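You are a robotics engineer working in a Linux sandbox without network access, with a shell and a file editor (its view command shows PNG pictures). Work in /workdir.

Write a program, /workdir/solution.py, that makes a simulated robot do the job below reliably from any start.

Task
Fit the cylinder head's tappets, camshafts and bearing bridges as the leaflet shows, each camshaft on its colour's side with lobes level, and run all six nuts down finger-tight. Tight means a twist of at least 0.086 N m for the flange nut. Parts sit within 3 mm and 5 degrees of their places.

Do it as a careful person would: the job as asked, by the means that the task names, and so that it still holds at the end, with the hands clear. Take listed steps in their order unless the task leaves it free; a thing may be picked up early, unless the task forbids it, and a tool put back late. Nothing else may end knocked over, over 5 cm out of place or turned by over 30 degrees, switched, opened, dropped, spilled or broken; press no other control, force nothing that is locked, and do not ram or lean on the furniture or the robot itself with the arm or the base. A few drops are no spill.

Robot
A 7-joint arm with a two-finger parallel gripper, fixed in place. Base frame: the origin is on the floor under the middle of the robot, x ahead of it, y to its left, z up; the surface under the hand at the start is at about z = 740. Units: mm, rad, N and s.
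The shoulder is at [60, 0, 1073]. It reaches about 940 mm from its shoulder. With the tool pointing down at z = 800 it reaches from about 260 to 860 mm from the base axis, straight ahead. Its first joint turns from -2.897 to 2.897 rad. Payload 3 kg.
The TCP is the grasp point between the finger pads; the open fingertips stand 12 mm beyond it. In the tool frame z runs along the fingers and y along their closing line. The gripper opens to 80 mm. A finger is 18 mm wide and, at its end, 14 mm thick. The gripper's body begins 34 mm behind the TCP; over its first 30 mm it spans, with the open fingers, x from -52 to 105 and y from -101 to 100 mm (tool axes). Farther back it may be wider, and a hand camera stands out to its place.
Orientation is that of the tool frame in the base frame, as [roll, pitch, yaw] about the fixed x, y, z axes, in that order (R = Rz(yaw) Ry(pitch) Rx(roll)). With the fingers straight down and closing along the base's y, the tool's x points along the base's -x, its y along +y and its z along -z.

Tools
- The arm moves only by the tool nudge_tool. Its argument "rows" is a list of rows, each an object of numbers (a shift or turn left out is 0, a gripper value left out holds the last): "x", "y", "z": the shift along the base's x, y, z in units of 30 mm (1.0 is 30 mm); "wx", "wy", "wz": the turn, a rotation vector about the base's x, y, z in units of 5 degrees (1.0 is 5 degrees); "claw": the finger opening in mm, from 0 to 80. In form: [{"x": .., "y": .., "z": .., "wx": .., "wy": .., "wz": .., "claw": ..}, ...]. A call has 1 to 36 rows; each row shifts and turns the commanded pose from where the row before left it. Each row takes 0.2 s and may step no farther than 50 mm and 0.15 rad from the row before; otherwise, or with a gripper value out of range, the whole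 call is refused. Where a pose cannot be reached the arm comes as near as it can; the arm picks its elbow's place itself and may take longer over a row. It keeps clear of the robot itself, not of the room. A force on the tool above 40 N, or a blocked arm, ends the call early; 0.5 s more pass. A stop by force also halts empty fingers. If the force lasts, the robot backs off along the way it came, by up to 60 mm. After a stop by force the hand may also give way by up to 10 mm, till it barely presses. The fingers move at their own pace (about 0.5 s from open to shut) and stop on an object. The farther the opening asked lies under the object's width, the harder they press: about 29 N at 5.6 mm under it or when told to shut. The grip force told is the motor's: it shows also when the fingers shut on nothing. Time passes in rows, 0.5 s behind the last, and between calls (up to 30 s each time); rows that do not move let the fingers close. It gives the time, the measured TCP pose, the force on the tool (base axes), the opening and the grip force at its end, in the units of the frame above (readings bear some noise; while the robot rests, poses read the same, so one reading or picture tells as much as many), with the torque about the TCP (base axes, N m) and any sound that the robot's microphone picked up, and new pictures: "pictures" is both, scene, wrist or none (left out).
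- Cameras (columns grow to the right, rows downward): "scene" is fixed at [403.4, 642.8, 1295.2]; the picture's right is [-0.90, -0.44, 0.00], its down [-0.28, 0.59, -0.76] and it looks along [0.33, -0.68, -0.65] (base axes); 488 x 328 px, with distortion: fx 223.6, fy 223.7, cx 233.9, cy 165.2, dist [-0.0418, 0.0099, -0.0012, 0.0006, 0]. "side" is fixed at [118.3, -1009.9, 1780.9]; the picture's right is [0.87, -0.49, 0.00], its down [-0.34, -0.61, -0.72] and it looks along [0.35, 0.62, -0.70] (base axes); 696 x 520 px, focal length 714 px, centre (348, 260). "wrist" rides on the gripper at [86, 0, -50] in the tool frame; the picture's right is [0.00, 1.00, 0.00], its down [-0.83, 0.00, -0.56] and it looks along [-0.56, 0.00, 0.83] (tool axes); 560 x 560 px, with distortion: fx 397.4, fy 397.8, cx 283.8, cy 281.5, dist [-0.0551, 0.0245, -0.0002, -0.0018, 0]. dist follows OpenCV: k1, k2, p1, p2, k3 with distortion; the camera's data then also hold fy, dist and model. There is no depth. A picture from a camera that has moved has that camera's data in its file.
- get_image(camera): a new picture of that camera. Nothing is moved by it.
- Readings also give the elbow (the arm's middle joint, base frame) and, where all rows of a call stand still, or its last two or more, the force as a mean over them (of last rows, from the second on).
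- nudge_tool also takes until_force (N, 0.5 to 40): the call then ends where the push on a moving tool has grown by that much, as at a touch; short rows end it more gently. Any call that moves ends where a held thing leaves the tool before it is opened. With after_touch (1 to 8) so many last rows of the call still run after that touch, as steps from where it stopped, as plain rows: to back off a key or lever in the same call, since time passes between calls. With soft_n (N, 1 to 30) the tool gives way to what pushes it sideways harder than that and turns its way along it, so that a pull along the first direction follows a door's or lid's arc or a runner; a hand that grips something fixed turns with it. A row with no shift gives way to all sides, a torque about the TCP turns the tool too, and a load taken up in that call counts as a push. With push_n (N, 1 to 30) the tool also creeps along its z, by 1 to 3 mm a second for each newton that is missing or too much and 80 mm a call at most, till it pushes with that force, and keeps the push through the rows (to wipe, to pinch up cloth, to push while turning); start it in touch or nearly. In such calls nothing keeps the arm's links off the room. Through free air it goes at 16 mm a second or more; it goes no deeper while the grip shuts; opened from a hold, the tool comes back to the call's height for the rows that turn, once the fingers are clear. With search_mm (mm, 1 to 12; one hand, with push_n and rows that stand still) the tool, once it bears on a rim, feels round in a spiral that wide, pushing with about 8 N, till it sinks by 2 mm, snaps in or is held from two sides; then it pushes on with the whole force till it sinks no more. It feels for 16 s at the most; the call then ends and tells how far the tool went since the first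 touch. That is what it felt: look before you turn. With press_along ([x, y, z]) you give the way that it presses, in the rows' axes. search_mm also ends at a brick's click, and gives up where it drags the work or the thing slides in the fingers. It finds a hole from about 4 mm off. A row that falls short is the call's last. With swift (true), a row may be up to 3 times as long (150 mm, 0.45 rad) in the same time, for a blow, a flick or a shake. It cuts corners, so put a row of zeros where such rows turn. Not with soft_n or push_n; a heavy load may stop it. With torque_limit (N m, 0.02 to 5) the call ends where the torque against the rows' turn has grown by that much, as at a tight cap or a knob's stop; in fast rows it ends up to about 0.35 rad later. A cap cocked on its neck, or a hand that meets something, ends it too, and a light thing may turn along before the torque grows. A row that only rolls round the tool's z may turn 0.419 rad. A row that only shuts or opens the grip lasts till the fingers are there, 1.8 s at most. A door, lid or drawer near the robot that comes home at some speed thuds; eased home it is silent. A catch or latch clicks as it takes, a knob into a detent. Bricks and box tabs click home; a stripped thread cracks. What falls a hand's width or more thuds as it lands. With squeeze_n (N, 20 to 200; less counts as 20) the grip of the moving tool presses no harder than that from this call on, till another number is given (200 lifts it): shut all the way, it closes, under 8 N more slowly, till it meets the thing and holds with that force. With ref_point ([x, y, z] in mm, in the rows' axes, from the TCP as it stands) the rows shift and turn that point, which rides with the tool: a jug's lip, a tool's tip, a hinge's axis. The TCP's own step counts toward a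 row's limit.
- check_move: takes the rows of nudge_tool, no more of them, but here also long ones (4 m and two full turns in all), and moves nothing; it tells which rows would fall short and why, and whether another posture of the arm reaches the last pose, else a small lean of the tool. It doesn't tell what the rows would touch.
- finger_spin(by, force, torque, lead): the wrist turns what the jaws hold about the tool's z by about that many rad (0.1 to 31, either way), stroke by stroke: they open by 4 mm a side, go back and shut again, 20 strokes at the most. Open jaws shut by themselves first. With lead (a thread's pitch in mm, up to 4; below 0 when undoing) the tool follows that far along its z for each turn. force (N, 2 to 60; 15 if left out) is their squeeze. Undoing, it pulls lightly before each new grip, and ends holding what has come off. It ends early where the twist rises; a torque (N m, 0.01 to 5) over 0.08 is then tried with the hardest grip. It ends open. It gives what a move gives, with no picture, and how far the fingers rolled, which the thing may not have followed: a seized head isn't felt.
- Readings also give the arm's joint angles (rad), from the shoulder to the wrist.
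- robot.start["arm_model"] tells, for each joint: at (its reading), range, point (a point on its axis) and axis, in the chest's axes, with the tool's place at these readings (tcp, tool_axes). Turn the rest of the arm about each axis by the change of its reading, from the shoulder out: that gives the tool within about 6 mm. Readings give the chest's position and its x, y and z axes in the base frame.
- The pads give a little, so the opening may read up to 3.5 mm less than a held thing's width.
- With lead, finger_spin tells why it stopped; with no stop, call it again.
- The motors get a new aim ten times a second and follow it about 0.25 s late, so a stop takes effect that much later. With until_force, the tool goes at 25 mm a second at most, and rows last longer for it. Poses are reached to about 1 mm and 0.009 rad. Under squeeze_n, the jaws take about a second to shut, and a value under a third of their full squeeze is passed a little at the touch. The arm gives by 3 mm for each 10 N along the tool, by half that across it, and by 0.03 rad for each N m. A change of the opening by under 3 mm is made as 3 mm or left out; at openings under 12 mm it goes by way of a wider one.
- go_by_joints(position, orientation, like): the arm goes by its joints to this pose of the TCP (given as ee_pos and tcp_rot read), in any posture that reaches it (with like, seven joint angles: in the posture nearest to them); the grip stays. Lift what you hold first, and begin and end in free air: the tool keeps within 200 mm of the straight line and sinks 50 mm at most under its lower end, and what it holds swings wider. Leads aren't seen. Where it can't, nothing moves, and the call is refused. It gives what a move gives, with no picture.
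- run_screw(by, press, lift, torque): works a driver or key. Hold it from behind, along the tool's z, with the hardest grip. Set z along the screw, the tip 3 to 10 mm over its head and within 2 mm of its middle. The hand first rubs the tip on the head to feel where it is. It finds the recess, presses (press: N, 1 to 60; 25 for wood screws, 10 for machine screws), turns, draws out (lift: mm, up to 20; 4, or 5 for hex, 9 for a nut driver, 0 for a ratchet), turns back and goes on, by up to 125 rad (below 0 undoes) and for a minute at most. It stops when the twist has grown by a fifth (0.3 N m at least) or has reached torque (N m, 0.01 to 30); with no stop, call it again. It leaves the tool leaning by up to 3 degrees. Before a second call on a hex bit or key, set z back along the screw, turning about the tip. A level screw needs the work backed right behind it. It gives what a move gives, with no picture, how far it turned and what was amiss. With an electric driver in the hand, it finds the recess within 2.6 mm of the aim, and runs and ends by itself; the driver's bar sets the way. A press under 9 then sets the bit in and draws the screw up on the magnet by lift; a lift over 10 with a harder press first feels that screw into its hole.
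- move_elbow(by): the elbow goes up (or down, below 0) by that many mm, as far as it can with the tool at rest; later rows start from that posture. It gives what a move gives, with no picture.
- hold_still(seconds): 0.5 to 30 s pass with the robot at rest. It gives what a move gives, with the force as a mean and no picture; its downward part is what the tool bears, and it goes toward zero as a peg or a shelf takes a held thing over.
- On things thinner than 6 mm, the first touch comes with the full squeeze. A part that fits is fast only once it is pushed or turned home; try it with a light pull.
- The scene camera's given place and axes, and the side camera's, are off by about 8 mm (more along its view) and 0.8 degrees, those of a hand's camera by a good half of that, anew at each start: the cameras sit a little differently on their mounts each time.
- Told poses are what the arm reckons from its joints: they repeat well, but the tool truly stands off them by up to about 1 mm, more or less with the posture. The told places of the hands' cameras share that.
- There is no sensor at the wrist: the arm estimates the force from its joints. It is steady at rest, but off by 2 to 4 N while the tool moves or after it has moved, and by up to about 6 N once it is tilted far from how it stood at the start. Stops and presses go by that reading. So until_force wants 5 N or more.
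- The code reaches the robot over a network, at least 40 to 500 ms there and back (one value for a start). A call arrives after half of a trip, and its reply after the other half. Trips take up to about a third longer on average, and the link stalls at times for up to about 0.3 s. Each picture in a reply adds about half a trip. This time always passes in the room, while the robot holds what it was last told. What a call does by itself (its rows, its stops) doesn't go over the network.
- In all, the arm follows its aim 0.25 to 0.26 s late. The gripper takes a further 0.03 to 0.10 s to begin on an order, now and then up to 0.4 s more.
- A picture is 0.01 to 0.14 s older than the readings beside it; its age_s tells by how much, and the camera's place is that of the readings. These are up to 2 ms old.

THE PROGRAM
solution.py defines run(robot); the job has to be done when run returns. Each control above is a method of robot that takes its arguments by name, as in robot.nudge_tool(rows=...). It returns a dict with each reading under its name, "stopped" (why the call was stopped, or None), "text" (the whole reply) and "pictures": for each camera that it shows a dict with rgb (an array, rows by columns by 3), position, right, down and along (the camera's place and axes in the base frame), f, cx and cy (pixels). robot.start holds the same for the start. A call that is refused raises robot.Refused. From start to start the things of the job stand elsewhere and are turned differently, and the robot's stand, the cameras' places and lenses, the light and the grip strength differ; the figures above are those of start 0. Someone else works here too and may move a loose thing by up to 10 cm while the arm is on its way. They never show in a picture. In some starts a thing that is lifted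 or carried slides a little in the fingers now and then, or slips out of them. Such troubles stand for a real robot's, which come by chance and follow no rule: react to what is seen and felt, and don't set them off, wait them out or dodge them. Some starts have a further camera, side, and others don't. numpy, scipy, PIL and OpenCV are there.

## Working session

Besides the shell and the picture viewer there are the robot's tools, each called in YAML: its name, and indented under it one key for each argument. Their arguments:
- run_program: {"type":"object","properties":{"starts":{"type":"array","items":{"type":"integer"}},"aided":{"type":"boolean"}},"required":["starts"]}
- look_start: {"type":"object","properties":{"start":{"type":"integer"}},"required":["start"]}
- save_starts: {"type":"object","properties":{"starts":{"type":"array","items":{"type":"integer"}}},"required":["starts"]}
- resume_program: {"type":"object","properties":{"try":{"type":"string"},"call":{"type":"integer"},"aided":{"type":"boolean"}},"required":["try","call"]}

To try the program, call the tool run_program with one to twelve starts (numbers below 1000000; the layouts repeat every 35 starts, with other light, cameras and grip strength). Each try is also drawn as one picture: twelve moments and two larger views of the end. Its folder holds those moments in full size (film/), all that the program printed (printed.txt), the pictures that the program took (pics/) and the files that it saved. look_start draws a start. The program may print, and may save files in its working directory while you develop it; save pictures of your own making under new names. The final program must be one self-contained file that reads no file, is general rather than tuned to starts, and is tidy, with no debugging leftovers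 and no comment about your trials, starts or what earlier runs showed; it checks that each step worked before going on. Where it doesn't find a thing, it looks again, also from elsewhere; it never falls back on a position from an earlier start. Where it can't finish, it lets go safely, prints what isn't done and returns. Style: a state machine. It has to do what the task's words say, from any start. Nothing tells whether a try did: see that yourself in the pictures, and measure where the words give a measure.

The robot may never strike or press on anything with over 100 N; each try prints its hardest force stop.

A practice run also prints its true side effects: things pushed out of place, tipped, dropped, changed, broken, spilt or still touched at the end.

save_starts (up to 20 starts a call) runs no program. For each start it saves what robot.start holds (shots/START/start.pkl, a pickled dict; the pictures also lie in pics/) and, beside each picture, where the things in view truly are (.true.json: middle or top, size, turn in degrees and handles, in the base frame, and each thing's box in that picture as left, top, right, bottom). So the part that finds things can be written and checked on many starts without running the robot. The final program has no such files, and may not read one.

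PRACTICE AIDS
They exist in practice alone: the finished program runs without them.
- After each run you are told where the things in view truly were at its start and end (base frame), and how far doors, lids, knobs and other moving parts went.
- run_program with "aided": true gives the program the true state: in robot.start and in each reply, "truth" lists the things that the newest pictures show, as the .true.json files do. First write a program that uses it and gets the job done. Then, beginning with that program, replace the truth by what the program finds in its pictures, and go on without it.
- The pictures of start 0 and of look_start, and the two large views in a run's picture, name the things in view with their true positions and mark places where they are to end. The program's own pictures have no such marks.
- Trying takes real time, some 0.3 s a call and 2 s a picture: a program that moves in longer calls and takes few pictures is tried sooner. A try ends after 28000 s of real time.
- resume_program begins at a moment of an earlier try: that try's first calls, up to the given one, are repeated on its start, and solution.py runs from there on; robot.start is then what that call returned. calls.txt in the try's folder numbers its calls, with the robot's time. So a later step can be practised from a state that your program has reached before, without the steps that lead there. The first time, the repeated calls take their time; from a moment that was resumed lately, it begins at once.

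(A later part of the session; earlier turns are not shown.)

```bash
cd /workdir && cat src/a_geometry.py src/b_shapes.py
```

```text
"""Fits a cylinder head's tappets, camshafts, bearing bridges and nuts.

Units are mm, rad, N and s. Poses are 4 x 4 matrices. In the head's frame x runs along the
camshafts away from the sprockets, y towards the inlet side and z up from the deck.
"""
from contextlib import suppress
from dataclasses import dataclass, field
from enum import Enum, auto
from functools import cache
from itertools import product

import cv2
import numpy as np
from numpy.linalg import inv, norm
from scipy import ndimage, optimize, signal
from scipy.spatial import ConvexHull
from scipy.spatial.transform import Rotation

X, Y, Z = np.eye(3)
DEG = np.pi / 180
TABLE = 740.0
DECK = TABLE + 100


# ---------------------------------------------------------------- geometry

def unit(v):
    return v / (norm(v, axis=-1, keepdims=True) + 1e-12)


def wrap(angle, period=2 * np.pi):
    return (angle + period / 2) % period - period / 2


def heading(v):
    return np.arctan2(v[1], v[0])


def shift(x=0.0, y=0.0, z=0.0):
    pose = np.eye(4)
    pose[:3, 3] = x, y, z
    return pose


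def turn(vector, about=(0, 0, 0)):
    """The rotation by a rotation vector about a point."""
    pose = np.eye(4)
    pose[:3, :3] = Rotation.from_rotvec(vector).as_matrix()
    pose[:3, 3] = about - pose[:3, :3] @ about
    return pose


def turn_of(pose):
    return Rotation.from_matrix(pose[:3, :3]).as_rotvec()


def at(pose):
    return pose[:3, 3]


def alike(pose, other, distance, angle):
    return norm(at(pose) - at(other)) < distance and norm(turn_of(pose @ inv(other))) < angle


def carried(pose, points):
    return np.asarray(points, float) @ pose[:3, :3].T + at(pose)


def frame(position, x_axis, y_axis, z_axis):
    axes = Rotation.from_matrix(np.array([x_axis, y_axis, z_axis], float).T)
    return shift(*position) @ turn(axes.as_rotvec())


def flat(x, y, z, yaw):
    return shift(x, y, z) @ turn(yaw * Z)


def ring(radius, x=0.0, y=0.0, corners=48):
    angles = np.arange(corners) * 2 * np.pi / corners
    return np.c_[x + radius * np.cos(angles), y + radius * np.sin(angles)]


def oblong(x0, x1, y0, y1):
    return np.array([[x0, y0], [x1, y0], [x1, y1], [x0, y1]], float)


def hull(*outlines):
    points = np.concatenate(outlines)
    return points[ConvexHull(points).vertices]


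def lifted(outline, z):
    return np.c_[outline, np.full(len(outline), float(z))]


def trace(corners, pitch, closed=True):
    """Points with their tangents along a polyline, as an array of n x 2 x 3."""
    corners = np.r_[corners, corners[:1]] if closed else np.asarray(corners)
    sides = np.diff(corners, axis=0)
    ends = np.cumsum(norm(sides, axis=1))
    count = max(2, int(ends[-1] / pitch))
    runs = (np.arange(count) + 0.5) * ends[-1] / count
    side = np.searchsorted(ends, runs)
    tangents = unit(sides[side])
    return np.stack([corners[side + 1] - tangents * (ends[side] - runs)[:, None], tangents], 1)


def traced_in(pose, curve):
    return np.stack([carried(pose, curve[:, 0]), curve[:, 1] @ pose[:3, :3].T], 1)


class Prism:
    """A convex outline (anticlockwise) drawn out from z0 to z1 of its own frame."""

    def __init__(self, outline, z0, z1, pose=np.eye(4)):
        self.outline, self.z0, self.z1, self.pose = outline, z0, z1, pose
        self.corners = carried(pose, np.r_[lifted(outline, z0), lifted(outline, z1)])
        self.inverse = inv(pose)
        self.faces = self.outward(outline)
        coarse = outline[::1 + len(outline) // 25]
        sides = self.outward(coarse)
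        self.normals = np.r_[lifted(sides, 0), [Z, -Z]]
        self.offsets = np.r_[(sides * coarse).sum(1), z1, -z0]

    @staticmethod
    def outward(outline):
        sides = np.roll(outline, -1, 0) - outline
        return unit(np.c_[sides[:, 1], -sides[:, 0]])

    def rim(self, z, pitch):
        return traced_in(self.pose, trace(lifted(self.outline, z), pitch))

    def flanks(self, eye, pitch):
        """The lines along the prism that bound it as seen from the eye."""
        facing = (self.faces * (carried(self.inverse, eye)[:2] - self.outline)).sum(1) > 0
        lines = [trace([[*corner, self.z0 + 0.7], [*corner, self.z1 - 0.7]], pitch, False)
                 for corner in self.outline[facing != np.roll(facing, 1)]]
        return [traced_in(self.pose, line) for line in lines]

    def hides(self, points, eye, grown=-0.2):
        points, eye = carried(self.inverse, points), carried(self.inverse, eye)
        room = self.offsets + grown - points @ self.normals.T
        rate = (eye - points) @ self.normals.T
        rate[np.abs(rate) < 1e-9] = 1e-9
        enters = np.where(rate < 0, room / rate, 0).max(1)
        leaves = np.where(rate > 0, room / rate, 1).min(1)
        return leaves > np.maximum(enters, 0)


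def block(x0, x1, y0, y1, z0, z1):
    return Prism(oblong(x0, x1, y0, y1), z0, z1)


def corners_of(solids, pose):
    return [carried(pose, solid.corners) for solid in solids]


def skin(solids, pitch):
    """Points all over the surfaces of solids."""
    points = []
    for solid in solids:
        rim = np.r_[trace(lifted(solid.outline, 0), pitch)[:, 0, :2], solid.outline[::1 + len(solid.outline) // 9]]
        layers = [lifted(rim, z) for z in np.linspace(solid.z0, solid.z1, 2 + int((solid.z1 - solid.z0) / pitch))]
        grid = np.mgrid[tuple(slice(low, high, pitch) for low, high in zip(rim.min(0), rim.max(0)))].reshape(2, -1).T
        inside = grid[np.all(grid @ solid.normals[:-2, :2].T < solid.offsets[:-2], 1)]
        points.append(carried(solid.pose, np.concatenate(layers + [lifted(inside, solid.z0), lifted(inside, solid.z1)])))
    return np.concatenate(points)


# ---------------------------------------------------------------- the things' shapes

class Shape:
    """A thing's solids, the edges that show on it and spots of known tint, in its own frame."""

    def __init__(self, name, solids, curves, rounds=(), spots=None, pitch=2.0):
        self.name, self.solids, self.rounds, self.pitch = name, solids, rounds, pitch
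        self.curves = np.concatenate(curves)
        self.spots = spots or {}
        self.corners = np.concatenate([solid.corners for solid in solids])
        self.radius = norm(self.corners, axis=1).max()
        self.skin = skin(solids, 8)

    def hides(self, points, eye, grown=-0.2):
        return np.any([solid.hides(points, eye, grown) for solid in self.solids], 0)

    def edges(self, eye):
        flanks = [line for solid in self.rounds for line in solid.flanks(eye, self.pitch)]
        edges = np.concatenate([self.curves] + flanks)
        return edges[~self.hides(edges[:, 0], eye)]


@dataclass(eq=False)
class Stance:
    """A way in which a shape may come to lie: its pose over its support, and spots of known tint on and round it."""
    shape: Shape
    pose: np.ndarray
    yaws: range
    spots: dict


def circle(radius, z, pitch, x=0.0, y=0.0):
    return trace(lifted(ring(radius, x, y), z), pitch)


def dots(radius, z, x=0.0, y=0.0):
    return lifted(ring(radius, x, y, 10), z)


def lattice(xs, ys, zs):
    return np.array(list(product(xs, ys, zs)), float)


WALLS = (-100, 0, 100)
WALL_TOP = 24
BORES = (-69, -31, 31, 69)
SIDES = {'blue': 40, 'red': -40}
STUDS = (-69, 69)
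STUD_TOP = 55.5
BUCKET = {'blue': 16.0, 'red': 14.0}
ALONG_X, ALONG_Y = frame((0, 0, 0), Y, Z, X), frame((0, 0, 0), Z, X, Y)


def head_shape():
    studs = [Prism(ring(3.95, x, y), WALL_TOP, STUD_TOP) for x in WALLS for y in STUDS]
    walls = [block(x - 9, x + 9, y0, y1, 0, WALL_TOP)
             for x in WALLS for y0, y1 in ((-81, -51), (-29, 29), (51, 81))]
    saddles = [block(x - 9, x + 9, -51, 51, 0, 13) for x in WALLS]
    body = [block(-109, 109, -85, 85, -100, -1.2), block(109, 135, -14, 14, -70, -35),
            block(-100, 100, -92, 92, -80, -25), block(-112, 112, -88, 88, -100, -90),
            block(-110, -72, -116, 116, -100, -90), block(72, 110, -116, 116, -100, -90)]
    curves = [wall.rim(WALL_TOP, 7) for wall in walls]
    curves += [circle(11.2, 0, 4, x) for x in (-50, 50)]
    spots = {'dark': []}
    for colour, y in SIDES.items():
        curves += [circle(BUCKET[colour] + 0.5, -1.1, 4, x, y) for x in BORES]
        spots['dark'] += [dots(8, 0, x, y) for x in BORES]
        label = np.sign(y) * 73.45
        curves += [trace(lifted(oblong(x - 34, x + 34, label - 7.5, label + 7.5), 0.3), 6) for x in (-50, 50)]
        spots[colour] = [np.array([[x, label + dy, 0] for x in (-78, -72, -28, -22, 22, 28, 72, 78)
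                                   for dy in (-4, 4)])]
    return Shape('head', studs + walls + saddles + body, curves, studs, spots, 4)


def tappet_shape(colour):
    radius = BUCKET[colour]
    body = Prism(ring(radius), -13, 13)
    curves = [circle(6, 13.3, 1.5), circle(radius - 2.7, 13.3, 1.8)] + [circle(radius, z, 3) for z in (-1.7, 1.3)]
    curves += [circle(radius - 0.15, z, 3) for z in (-12.85, 12.85)]
    spots = {colour: [dots(3.5, 13.3)], 'grey': [dots(radius - 4.8, 13.3)]}
    return Shape(colour + ' tappet', [body], curves, [body], spots, 3)


def camshaft_shape(colour):
    def length(outline, x0, x1):
        return Prism(outline, x0, x1, ALONG_X)

    shaft = length(ring(11), -111.3, 112.5)
    collar, hub = length(ring(16), -88.6, -85), length(ring(16), -128, -111.3)
    sprocket = length(ring(28.5), -132, -127)
    lobes = [length(hull(ring(15), ring(6, np.sign(x) * 17, 0, 24)), x - 6, x + 6) for x in BORES]
    curves = [solid.rim(end, 4) for solid in lobes + [collar] for end in (solid.z0, solid.z1)]
    curves += [hub.rim(hub.z1, 4), shaft.rim(shaft.z1, 4)]
    curves += [traced_in(ALONG_X, circle(11.1, x, 4)) for x in (-58, -42, 42, 58)]
    spots = {colour: [carried(ALONG_X, dots(11.2, x)) for x in (-54, -50, -46, 46, 50, 54)]}
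    return Shape(colour + ' camshaft', [shaft, collar, hub, sprocket] + lobes, curves,
                 [shaft, hub] + lobes, spots, 3.5)


def bridge_shape():
    body = Prism(hull(ring(9, 0, -71, 32), ring(9, 0, 71, 32)), -11, 11)
    curves = [body.rim(11, 3)] + [circle(4.6, 11, 1.2, 0, y) for y in STUDS]
    spots = {'grey': [np.array([[x, y, 11] for x in (-5, 5) for y in range(-60, 61, 10)])]}
    return Shape('bridge', [body], curves, (), spots)


def band_shape():
    """One of the two coloured bands of a camshaft."""
    shaft = Prism(ring(11), -13, 13, ALONG_Y)
    return Shape('band', [shaft], [traced_in(ALONG_Y, circle(11.1, y, 2)) for y in (-8, 8)], [shaft])


def eye_shape():
    """The top of one of the two ends of a bridge, round its hole."""
    end = np.r_[[(-9, 14)], ring(9, 0, -2, 16)[8:], [(9, -2), (9, 14)]]
    curves = [trace(lifted(end, 0), 2, False), circle(4.6, 0, 1.5)]
    return Shape('eye', [Prism(end, -22, 0)], curves)


def nut_shape():
    hexagon, flange = Prism(ring(7.55, corners=6), -4.5, 6), Prism(ring(8.45), -6, -4.5)
    curves = [hexagon.rim(6, 1.2), circle(4.25, 6, 1.5), flange.rim(-6, 1.5)]
    spots = {'dark': [dots(5.5, 6), dots(2, 6)], 'wood': [dots(15, -6)]}
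    return Shape('nut', [hexagon, flange], curves, [hexagon], spots, 1.5)


def hand_shape(opening):
    half = opening / 2
    fingers = [Prism(hull(oblong(s * half, s * (half + 14), -9, 12), oblong(s * (half + 8), s * (half + 27), -40, -34)),
                     -9.5, 9.5, ALONG_X) for s in (-1, 1)]
    body = [Prism(hull(oblong(-40, -34, -21, 21), oblong(-105, -85, -32, 32)), -102, 102, ALONG_Y),
            Prism(hull([(-51, 96), (-68, 121), (-93, 104), (-76, 78)]), -22, 22, ALONG_Y),
            Prism(hull([(-68, 90), (-82, 96), (-114, 35), (-98, 30)]), -8, 8, ALONG_Y), block(-53, -28, -22, 22, -92, -52)]
    wrist = [Prism(hull(ring(46, corners=12), oblong(-38, 38, -118, 0)), -160, -104), Prism(ring(52, corners=12), -270, -160)]
    return fingers, body, wrist


HEAD, BRIDGE, NUT, BAND, EYE = head_shape(), bridge_shape(), nut_shape(), band_shape(), eye_shape()
TAPPETS = {colour: tappet_shape(colour) for colour in SIDES}
CAMSHAFTS = {colour: camshaft_shape(colour) for colour in SIDES}
HEAD_BULK = block(-110, 110, -88, 88, -100, WALL_TOP + 2).corners
RACK = [block(-114, 112, -26, 26, -42, -30)] + [block(x - 8, x + 8, -26, 26, -42, -1) for x in (-101, 100)]
```

```bash
cd /workdir && cat src/d_arm.py src/e_kinds.py
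```

```text
# ---------------------------------------------------------------- the arm and the room round it

DOWN = turn(np.pi * Y)


def hand(yaw, pitch=0.0, roll=0.0):
    """The tool pointing down with its camera looking towards yaw. A positive pitch lifts the camera's side."""
    return turn(yaw * Z) @ turn(np.array([roll, pitch, 0])) @ DOWN


def attitude(pose):
    """Yaw, pitch and roll of a tool pose, as `hand` takes them."""
    upright = pose @ DOWN
    quaternion = Rotation.from_matrix(upright[:3, :3]).as_quat()
    yaw = 2 * np.arctan2(quaternion[2], quaternion[3])
    roll, pitch, _ = turn_of(turn(-yaw * Z) @ upright)
    return wrap(yaw), pitch, roll


WRIST_JOINT = skin([Prism(ring(70, corners=12), -60, 0)], 12)


@cache
def hand_points(opening):
    fingers, body, wrist = hand_shape(opening)
    return np.r_[skin(fingers, 4), skin(body, 8), skin(wrist, 12)]


class Terrain:
    """How high things stand at each place on the bench."""

    CELL = 2.0

    def __init__(self, bodies):
        """`bodies` are the corners of convex bodies."""
        spread = np.concatenate(bodies or [X[None]])[:, :2]
        self.origin = spread.min(0) - 30
        self.heights = np.full(((np.ptp(spread, axis=0) + 60) / self.CELL).astype(int), TABLE - 1, np.float32)
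        self.grown = {0: self.heights}
        layers = []
        for corners in bodies:
            levels = np.linspace(corners[:, 2].mean(), corners[:, 2].max(), 6)
            layers += [(top, corners[corners[:, 2] >= bottom]) for bottom, top in zip([0, *levels[1:-1]], levels[1:])]
        for top, corners in sorted(layers, key=lambda layer: layer[0]):
            outline = cv2.convexHull(np.ascontiguousarray(self.cells(corners)[:, ::-1]))
            cv2.fillConvexPoly(self.heights, outline, float(top))

    def cells(self, points):
        cells = np.rint((points[..., :2] - self.origin) / self.CELL).astype(np.int32)
        return np.clip(cells, 0, np.array(self.heights.shape, np.int32) - 1)

    def height(self, points, berth=0):
        if berth not in self.grown:
            disc = cv2.getStructuringElement(cv2.MORPH_ELLIPSE, (2 * int(berth / self.CELL) + 1,) * 2)
            self.grown[berth] = cv2.dilate(self.heights, disc)
        cells = self.cells(points)
        return self.grown[berth][cells[..., 0], cells[..., 1]]

    def headroom(self, points, berth):
        """How far points could sink before they come onto something that is within `berth` sideways."""
        return (points[:, 2] - self.height(points, berth)).min()

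    def in_sight(self, point, eye):
        line = point + np.linspace(0, 1, 150)[1:, None] * (eye - point)
        return self.headroom(line[norm(line - point, axis=1) > 22], 2) > 0


class Arm:
    """Moves the tool between poses and keeps the pose last asked for."""

    LONGEST, SHORTEST = 714, 222

    def __init__(self, robot):
        self.robot, self.reply = robot, robot.start
        self.shoulder = (np.array(robot.start['chest position'])
                         + np.array(robot.start['arm_model']['point'][0]) @ np.array(robot.start['chest axes']))
        self.aim = self.measured()

    def measured(self):
        rotation = Rotation.from_euler('xyz', self.reply['tcp_rot'])
        return shift(*self.reply['ee_pos']) @ turn(rotation.as_rotvec())

    @property
    def opening(self):
        return self.reply['gripper_width']

    def twist(self, pose):
        """How far the last joint is from the middle of its range at a pose."""
        return wrap(attitude(pose)[0] - heading(at(pose) - self.shoulder) - 45 * DEG)

    def wrist(self, pose):
        """Where the forearm ends at a pose."""
        axis = pose[:3, 2]
        behind = at(pose) - 207 * axis
        return behind + 88 * unit(np.cross(axis, np.cross(self.shoulder - behind, axis)))

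    def stretch(self, pose):
        return norm(self.wrist(pose) - self.shoulder)

    def bulk(self, pose, points):
        """The tool's `points` at a pose, with those of the wrist joint."""
        return np.r_[carried(pose, points), self.wrist(pose) + WRIST_JOINT]

    def strain(self, pose):
        """0 at an easy pose, growing towards the arm's limits, and infinite beyond them."""
        stretch, twist = self.stretch(pose), abs(self.twist(pose))
        if not self.SHORTEST < stretch < self.LONGEST or twist > 148 * DEG:
            return np.inf
        return (max(0, stretch - self.LONGEST + 25) / 25 + max(0, self.SHORTEST + 60 - stretch) / 60
                + max(0, twist / DEG - 120) / 28)

    @staticmethod
    def rows(start, poses, stride, swing):
        rows = []
        for pose in poses:
            way, rotation = at(pose) - at(start), turn_of(pose @ inv(start))
            count = int(max(norm(way) / stride, norm(rotation) / swing)) + 1
            steps = np.r_[way / 30, rotation / (5 * DEG)] / count
            rows += [dict(zip(('x', 'y', 'z', 'wx', 'wy', 'wz'), map(float, steps))) for _ in range(count)]
            start = pose
        return rows

    def reaches(self, poses):
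        """Asks the robot whether it can go through these poses."""
        poses = poses[::-(1 + len(poses) // 30)][::-1]
        return not self.robot.check_move(rows=self.rows(self.aim, poses, 4000, 1.5)).get('would fall short')

    def follow(self, poses, stride=30, claw=None, **options):
        """Goes through poses by rows of at most `stride`. Returns whether it came to the last one."""
        rows = self.rows(self.aim, poses, stride, 0.145)
        if claw is not None:
            rows[0]['claw'] = float(claw)
        self.aim = poses[-1]
        for first in range(0, len(rows), 36):
            self.reply = self.robot.nudge_tool(rows=rows[first:first + 36], **options)
            if self.reply['stopped']:
                break
        there = self.measured()
        if self.reply['stopped'] or not alike(there, self.aim, 6, 0.04):
            self.aim = there
            return False
        return True

    def feel(self, goal, force, stride, enough):
        """Goes straight to a pose, or till it touches something. Returns how far short of the pose it stays.

        A touch farther off than `enough` is tried again, as the arm's estimate of the force may err.
        """
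        short = norm(at(goal) - at(self.aim))
        for _ in range(3):
            if self.follow([goal], stride, until_force=force):
                return 0.0
            before, short = short, norm(at(goal) - at(self.aim))
            if short < enough or before - short < 1.5 or 'left the tool' in (self.reply['stopped'] or ''):
                break
        return short

    def settle(self, goal):
        """Takes out what the tool has stayed off a pose, unless something is in the way."""
        error = at(goal) - at(self.measured())
        if norm(error) > 0.8:
            self.follow([shift(*error) @ self.aim], 2, until_force=6)

    def rise(self, height, stride=30, **options):
        return self.follow([shift(z=height) @ self.aim], stride, **options)

    def grip(self, opening):
        self.reply = self.robot.nudge_tool(rows=[{'claw': float(opening)}])
        return self.opening

    def press(self, force, **options):
        self.reply = self.robot.nudge_tool(rows=[{'z': 0.0}] * 5, push_n=force, press_along=[0, 0, -1], **options)
        self.aim = self.measured()

    def spin(self, **options):
        self.reply = self.robot.finger_spin(**options)
        self.aim = self.measured()

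    def skewed(self):
        """Whether the elbow has drifted so far to one side that it hampers the arm."""
        return abs(self.reply['joint angles'][2]) > 1.0

    def square_up(self, terrain, points):
        """Goes up into free air, and there brings the elbow back over the line from the shoulder to the hand."""
        bearing = heading(at(self.aim) - self.shoulder)
        free = flat(*self.shoulder[:2], TABLE + 450, bearing) @ shift(450) @ hand(45 * DEG)
        way = self.route(free, terrain, points)
        if way and self.follow(way):
            posture = [float(bearing), 0.0, 0.0, 2.0, 0.0, 1.1, self.reply['joint angles'][6]]
            with suppress(self.robot.Refused):
                self.reply = self.robot.go_by_joints(
                    position=self.reply['ee_pos'], orientation=self.reply['tcp_rot'], like=posture)
                self.aim = self.measured()

    def route(self, goal, terrain, points):
        """A way to a goal on which `points` (in the tool's frame) keep clear of the terrain, or None."""
        def spread(pose):
            out = at(pose) - self.shoulder
            return np.array([norm(out[:2]), heading(out), at(pose)[2], self.twist(pose), *attitude(pose)[1:]])

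        def gathered(radius, bearing, z, twist, pitch, roll):
            position = self.shoulder + radius * np.array([np.cos(bearing), np.sin(bearing), 0])
            return shift(*position[:2], z) @ hand(twist + bearing + 45 * DEG, pitch, roll)

        first, last = spread(self.aim), spread(goal)
        change = np.abs(last - first)
        length = norm(at(goal) - at(self.aim)) + 120 * (change[1] + change[3:].sum())
        shares = np.linspace(0, 1, 3 + int(length / 10))[:, None]
        ways = []
        for inward in (0, 70, 150):
            way = first + shares * (last - first)
            way[:, 0] -= inward * np.sin(np.pi * shares[:, 0])
            berths = np.where(np.minimum(shares, 1 - shares)[:, 0] * length < 15, 4, 14)
            way[:, 2] += [max(0, 12 - terrain.headroom(self.bulk(gathered(*stop), points), berth))
                          for stop, berth in zip(way, berths)]
            slopes = 1.2 * length * np.abs(shares - shares.T)
            way[:, 2] = (ndimage.maximum_filter1d(way[:, 2], 3) - slopes).max(1)
            poses = [gathered(*stop) for stop in way]
            if all(self.SHORTEST - 15 < self.stretch(pose) < self.LONGEST + 4 for pose in poses):
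                ways.append((way[:, 2].max() + inward, inward, poses))
                if way[:, 2].max() < max(first[2], last[2]) + 60:
                    break
        return self.thinned(min(ways)[2] + [goal]) if ways else None

    def thinned(self, poses):
        """Leaves out the poses that lie on the straight way between their neighbours."""
        track = np.array([np.r_[at(pose), 100 * pose[:3, 0], 100 * pose[:3, 2]] for pose in [self.aim] + poses])
        kept, start = [], 0
        for end in range(2, len(track)):
            chord, between = track[end] - track[start], track[start + 1:end] - track[start]
            aside = between - np.clip(between @ chord / (chord @ chord + 1e-9), 0, 1)[:, None] * chord
            if norm(aside, axis=1).max() > 3:
                start = end - 1
                kept.append(poses[start - 1])
        return kept + poses[-1:]


# ---------------------------------------------------------------- how each kind of part is handled

@dataclass(eq=False)
class Grasp:
    """The tool's pose in a part's frame, and its use: to fit the part, to set it aside, to drag it or to push it."""
    tool: np.ndarray
    cost: float
    use: str = 'fit'
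    rest: np.ndarray = None    # the pose over the bench in which it puts the part down, if that isn't as laid out
    tilt: float = 0.0          # how many degrees from upright the part then comes to lie
    slack: float = 0.0         # how much wider or narrower than usual the part may be between the fingers


@dataclass(eq=False)
class Kind:
    shape: Shape
    rest: float          # height of its origin over the bench as it is laid out
    face: float          # height over its origin of the plane in which it is sought
    width: float         # between the fingers
    play: float          # how much wider the fingers open to take it
    turns: np.ndarray    # yaws that map it onto itself
    yaws: np.ndarray     # yaws at which it is sought
    step: float          # cell size at which it is sought
    score: float         # the least match that counts
    sure: float          # the least share of its edges that a close picture has to show
    certain: float       # the least score that close pictures have to give a fallen part
    peek: float          # height over the grasp from which it is measured
    entry: float         # height over its seat at which it begins to engage
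    drop: float          # height over its seat from which it may be let go
    lodged: float        # height over its seat under which it has surely gone in
    push: float          # the force with which it is put in
    slew: float          # how far its yaw may be off when it has been seen from afar
    sway: tuple          # how far it tends to shift and turn in the fingers, in the tool's axes
    rattle: tuple        # how far it can shift and turn in its seat
    grasps: list
    rescues: list        # further grasps, for a part that has fallen
    stances: list        # how it may lie when it has fallen; for a long part, how each of two marks on it may
    marks: np.ndarray = None    # where these marks are
    rolls: tuple = (0,)         # by how many degrees a long part may have rolled about them

    @property
    def name(self):
        return self.shape.name

    @property
    def long(self):
        return self.marks is not None

    def to_take(self, grasp):
        return 0 if grasp.use == 'push' else self.width + self.play + grasp.slack

    def to_leave(self, grasp):
        return 0 if grasp.use == 'push' else self.width + 6 + grasp.slack

    def settled(self, pose, level):
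        """The nearest pose in which a round part rests on the bench, or in which a long one is laid out."""
        if self.long:
            return flat(*at(pose)[:2], level + self.rest, heading(pose[:, 0]))
        stance = min((stance.pose for stance in self.stances), key=lambda stance: abs(stance[2, 2] - pose[2, 2]))
        axis = np.r_[unit(pose[:2, 2]) * norm(stance[:2, 2]), stance[2, 2]]
        lean = np.cross(pose[:3, 2], axis)
        return shift(z=level + stance[2, 3] - at(pose)[2]) @ turn(unit(lean) * np.arcsin(norm(lean)), at(pose)) @ pose

    def through(self, first, second):
        """The poses of a long part whose marks are at about two points."""
        way, middle = unit(second - first), (first + second) / 2
        level = flat(*middle, heading(way) - heading(self.marks[1] - self.marks[0])) @ shift(*-self.marks.mean(0))
        sloped = turn(np.arcsin(way[2]) * unit(np.cross(way, Z)), middle) @ level
        return [shift(*slip * way) @ turn(roll * DEG * way, middle) @ sloped for roll in self.rolls for slip in (0, -7, 7)]


def lean_cost(degrees):
    return abs(degrees) / 12 + (degrees / 25) ** 2


def tipped(height, degrees):
    return shift(z=height) @ turn(degrees * DEG * Y)


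def turning_grasps(shape, lying, upside_down, back, ahead, slack):
    """Grasps on a round part that lies on its side or upside down.

    Those that lean far enough put it down a quarter turn nearer to upright, leaning the other way. The others
    only move it. The TCP stays `back` from the part's middle, and is `ahead` of it towards the top of a lying part.
    """
    def lowest(tool):
        return carried(tool, hand_points(40))[:, 2].min() - 1.5

    def hold(stance, yaw, pitch, x=0):
        tool = shift(x, 0, stance[2, 3]) @ hand(yaw * DEG, pitch * DEG) @ shift(z=-back)
        return inv(stance) @ shift(z=max(0, -lowest(tool))) @ tool

    grasps = []
    for stance, tilt, x in ((lying, 90, ahead), (upside_down, 180, 0)):
        for yaw, pitch, after in ((0, 46, -31), (0, 50, -27), (180, -28, 49), (180, -32, 45)):
            tool, leaning = hold(stance, yaw, pitch, x), hand(yaw * DEG, after * DEG)
            pose = leaning @ inv(tool)
            floor = min(lowest(leaning), carried(pose, shape.corners)[:, 2].min())
            grasps.append(Grasp(tool, (tilt - 90) / 8, 'aside', shift(*-at(pose)[:2], -floor) @ pose, tilt - 90, slack))
        for yaw, pitch in product(range(0, 360, 30) if stance is lying else [0], (0, 15, -15, 30, -30, 44)):
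            cost = tilt / 8 + (yaw % 180 > 0) + (yaw % 90 > 0)
            grasps.append(Grasp(hold(stance, yaw, pitch), cost, 'aside', stance, tilt, slack))
    return grasps


def tappet_kind(colour):
    shape, radius = TAPPETS[colour], BUCKET[colour]
    grasps = [Grasp(shift(z=13) @ hand(0, pitch * DEG), lean_cost(pitch))
              for pitch in (0, 10, -10, 19, -19, 27, -27, 35, -35, 45)]
    crest = [2 * radius]
    side = {'dark': lattice([0], (-5, -2, 2, 5), crest), 'grey': lattice((-9, -5, 5, 9), (-5, 0, 5), crest),
            'light': lattice((-6, 6), (-5, 0, 5), crest)}
    stances = [Stance(shape, tipped(13, 0), range(1), {colour: dots(3.5, 26)}),
               Stance(shape, tipped(13, 180), range(1), {'grey': dots(radius - 5, 26), 'light': dots(6, 26)})]
    stances += [Stance(shape, tipped(radius, tilt), range(0, 180, 15), side) for tilt in (90, -90)]
    return Kind(shape, rest=13, face=13, width=2 * radius, play=12, turns=np.arange(0, 360, 15) * DEG,
                yaws=np.zeros(1), step=1.5, score=1.05, sure=0.4, certain=1.75, peek=45, entry=18, drop=9, lodged=13,
                push=8, slew=0, sway=(2, 0.3, 1.5, 0.01, 0.05, 0), rattle=(0.5, 0.5, 3, 0.02, 0.02, 0),
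                grasps=grasps, stances=stances,
                rescues=turning_grasps(shape, tipped(radius, 90), tipped(13, 180), back=7, ahead=0, slack=5))


def camshaft_kind(colour):
    def hold(roll, back, x=-48.6, yaw=180, pitch=0):
        return shift(x) @ turn(-roll * DEG * X) @ shift(z=back) @ hand(yaw * DEG, pitch * DEG)

    grasps = [Grasp(hold(roll, 2), lean_cost(roll)) for roll in (0, 6, -6, 12, -12, 18, -18)]
    rescues = []
    for roll in range(-70, 290, 8):    # the long way round where the short one would stand it on a lobe's nose
        after = roll - np.clip(roll, -24, 24)
        rest = tipped(20.5, 3.8) @ turn(after * DEG * X)
        for (x, pitch), yaw, back in product(((-10, 0), (-48.6, 0), (0, 22), (0, -22), (5, 36), (5, -30)), (180, 0), (4, 8)):
            cost = abs(after) / 3 + lean_cost(pitch) + back / 4
            rescues.append(Grasp(hold(roll, back, x, yaw, pitch), cost, 'aside', rest, abs(after)))
    spots = {colour: lattice((-5, 0, 5), (-4, 4), [20]), 'grey': lattice((-4, 4), (-13, 13), [20])}
    return Kind(CAMSHAFTS[colour], rest=41.7, face=2, width=22, play=16, turns=np.zeros(1),
                yaws=np.arange(0, 360, 4) * DEG, step=2, score=0.55, sure=0.35, certain=1.9, peek=75, entry=16, drop=0,
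                lodged=2.5, push=10, slew=0.02, sway=(2, 0.3, 1.5, 0.15, 0.05, 0.01),
                rattle=(2, 0.5, 1.5, 0.08, 0.01, 0.003), grasps=grasps, rescues=rescues,
                stances=[Stance(BAND, shift(z=11), range(0, 180, 30), spots)],
                marks=lattice((-50, 50), [0], [0]), rolls=tuple(range(0, 360, 30)))


def bridge_kind():
    grasps = [Grasp(shift(0, y, 7) @ hand(np.pi / 2, pitch * DEG), lean_cost(pitch) + abs(y) / 15,
                    'fit' if abs(y) < 35 else 'drag')
              for y in (0, -15, 15, -30, -50, -62, -72) for pitch in (0, 12, -12, 22, -22, 32, -32, 44)]
    grasps += [Grasp(shift(0, -100, 6) @ hand(yaw, pitch * DEG), lean_cost(pitch) + 6, 'push')
               for yaw in (0, np.pi) for pitch in (0, -22, -30)]
    top = lattice((-5, 5), (8, 13), [22])
    return Kind(BRIDGE, rest=11, face=11, width=18, play=14, turns=np.array([0, np.pi]),
                yaws=np.arange(0, 180, 3) * DEG, step=2, score=1.1, sure=0.45, certain=2.2, peek=50, entry=31.5, drop=0,
                lodged=12, push=8, slew=0.03, sway=(2, 0.3, 1.5, 0.005, 0.006, 0.01),
                rattle=(0.7, 0.7, 2, 0.01, 0.01, 0.005), grasps=grasps, rescues=[], marks=lattice([0], STUDS, [11]),
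                stances=[Stance(EYE, shift(z=22), range(0, 360, 24), {'grey': top, 'light': top})])


def nut_kind():
    leans = [(pitch, 0) for pitch in (0, 12, -12, 22, -22, 31, -31, 44)] + [(-22, -6), (-32, -6), (31, 6), (46, 6)]
    grasps = [Grasp(flat(0, 0, 9.3, skew * DEG) @ shift(off) @ hand(0, pitch * DEG) @ shift(z=-0.05 * abs(pitch)),
                    lean_cost(pitch) + abs(skew) / 15 + abs(off) / 2, 'aside' if pitch or skew else 'fit')
              for skew in (0, 10, -10, 20, -20, 30) for pitch, off in leans]
    lying, spots = tipped(7.4, 99) @ turn(30 * DEG * Z), {'dark': dots(5, 7), 'light': dots(15, 3)}
    stances = [Stance(NUT, tipped(6, 0), range(0, 60, 20), spots), Stance(NUT, tipped(6, 180), range(0, 60, 30), spots),
               Stance(NUT, lying, range(0, 360, 20), spots)]
    return Kind(NUT, rest=6, face=4, width=13, play=12, turns=np.arange(0, 360, 60) * DEG,
                yaws=np.arange(0, 60, 12) * DEG, step=1.2, score=1.0, sure=0.35, certain=2.0, peek=40, entry=9.5, drop=5,
                lodged=8.8, push=6, slew=0.3, sway=(1, 0.3, 1, 0.005, 0.03, 0.01), rattle=(0.5, 0.5, 3, 0, 0, 0.3),
                grasps=grasps, stances=stances,
                rescues=turning_grasps(NUT, lying, tipped(6, 180), back=0, ahead=5.5, slack=3))


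TAPPET_KINDS = {colour: tappet_kind(colour) for colour in SIDES}
CAMSHAFT_KINDS = {colour: camshaft_kind(colour) for colour in SIDES}
BRIDGE_KIND, NUT_KIND = bridge_kind(), nut_kind()
KINDS = [*CAMSHAFT_KINDS.values(), BRIDGE_KIND, *TAPPET_KINDS.values(), NUT_KIND]


@dataclass(eq=False)
class Seat:
    """Where a part belongs, in the head's frame, and in which step of the leaflet."""
    step: int
    kind: Kind
    pose: np.ndarray
    filled: bool = False
    failures: int = 0


@dataclass(eq=False)
class Part:
    """A loose part where it was last seen."""
    kind: Kind
    pose: np.ndarray
    score: float = 0.0       # how well it matched when it was sought
    quality: float = 0.0     # the share of its edges that were then found
    measured: bool = False   # whether it has been seen from close by
    fallen: bool = False     # whether it may lie in any way
    seat: Seat = None        # the seat that it is partly in


def leaflet_seats():
    seats = [Seat(step, TAPPET_KINDS[colour], shift(x, SIDES[colour], -5))
             for step, colour in ((2, 'blue'), (3, 'red')) for x in BORES]
    seats += [Seat(4, CAMSHAFT_KINDS[colour], shift(0, y, WALL_TOP)) for colour, y in SIDES.items()]
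    seats += [Seat(5, BRIDGE_KIND, shift(x, 0, WALL_TOP + 11)) for x in WALLS]
    return seats + [Seat(6, NUT_KIND, shift(x, y, WALL_TOP + 28)) for x in (0, -100, 100) for y in STUDS]


@dataclass(eq=False)
class Move:
    """A part's way from where it lies to its seat, or to a better place on the bench if there is no seat."""
    cost: float
    part: Part
    grasp: Grasp
    pick: np.ndarray     # the tool's pose at the grasp
    place: np.ndarray    # the tool's pose at the end
    seat: Seat = None
    held: np.ndarray = field(init=False)    # the part's pose in the tool's frame
    goal: np.ndarray = field(init=False)    # the part's pose at the end
    bias: np.ndarray = field(init=False)    # from where the tool is to where it is told to be

    def __post_init__(self):
        self.held = inv(self.grasp.tool)
        self.goal = self.place @ self.held
```

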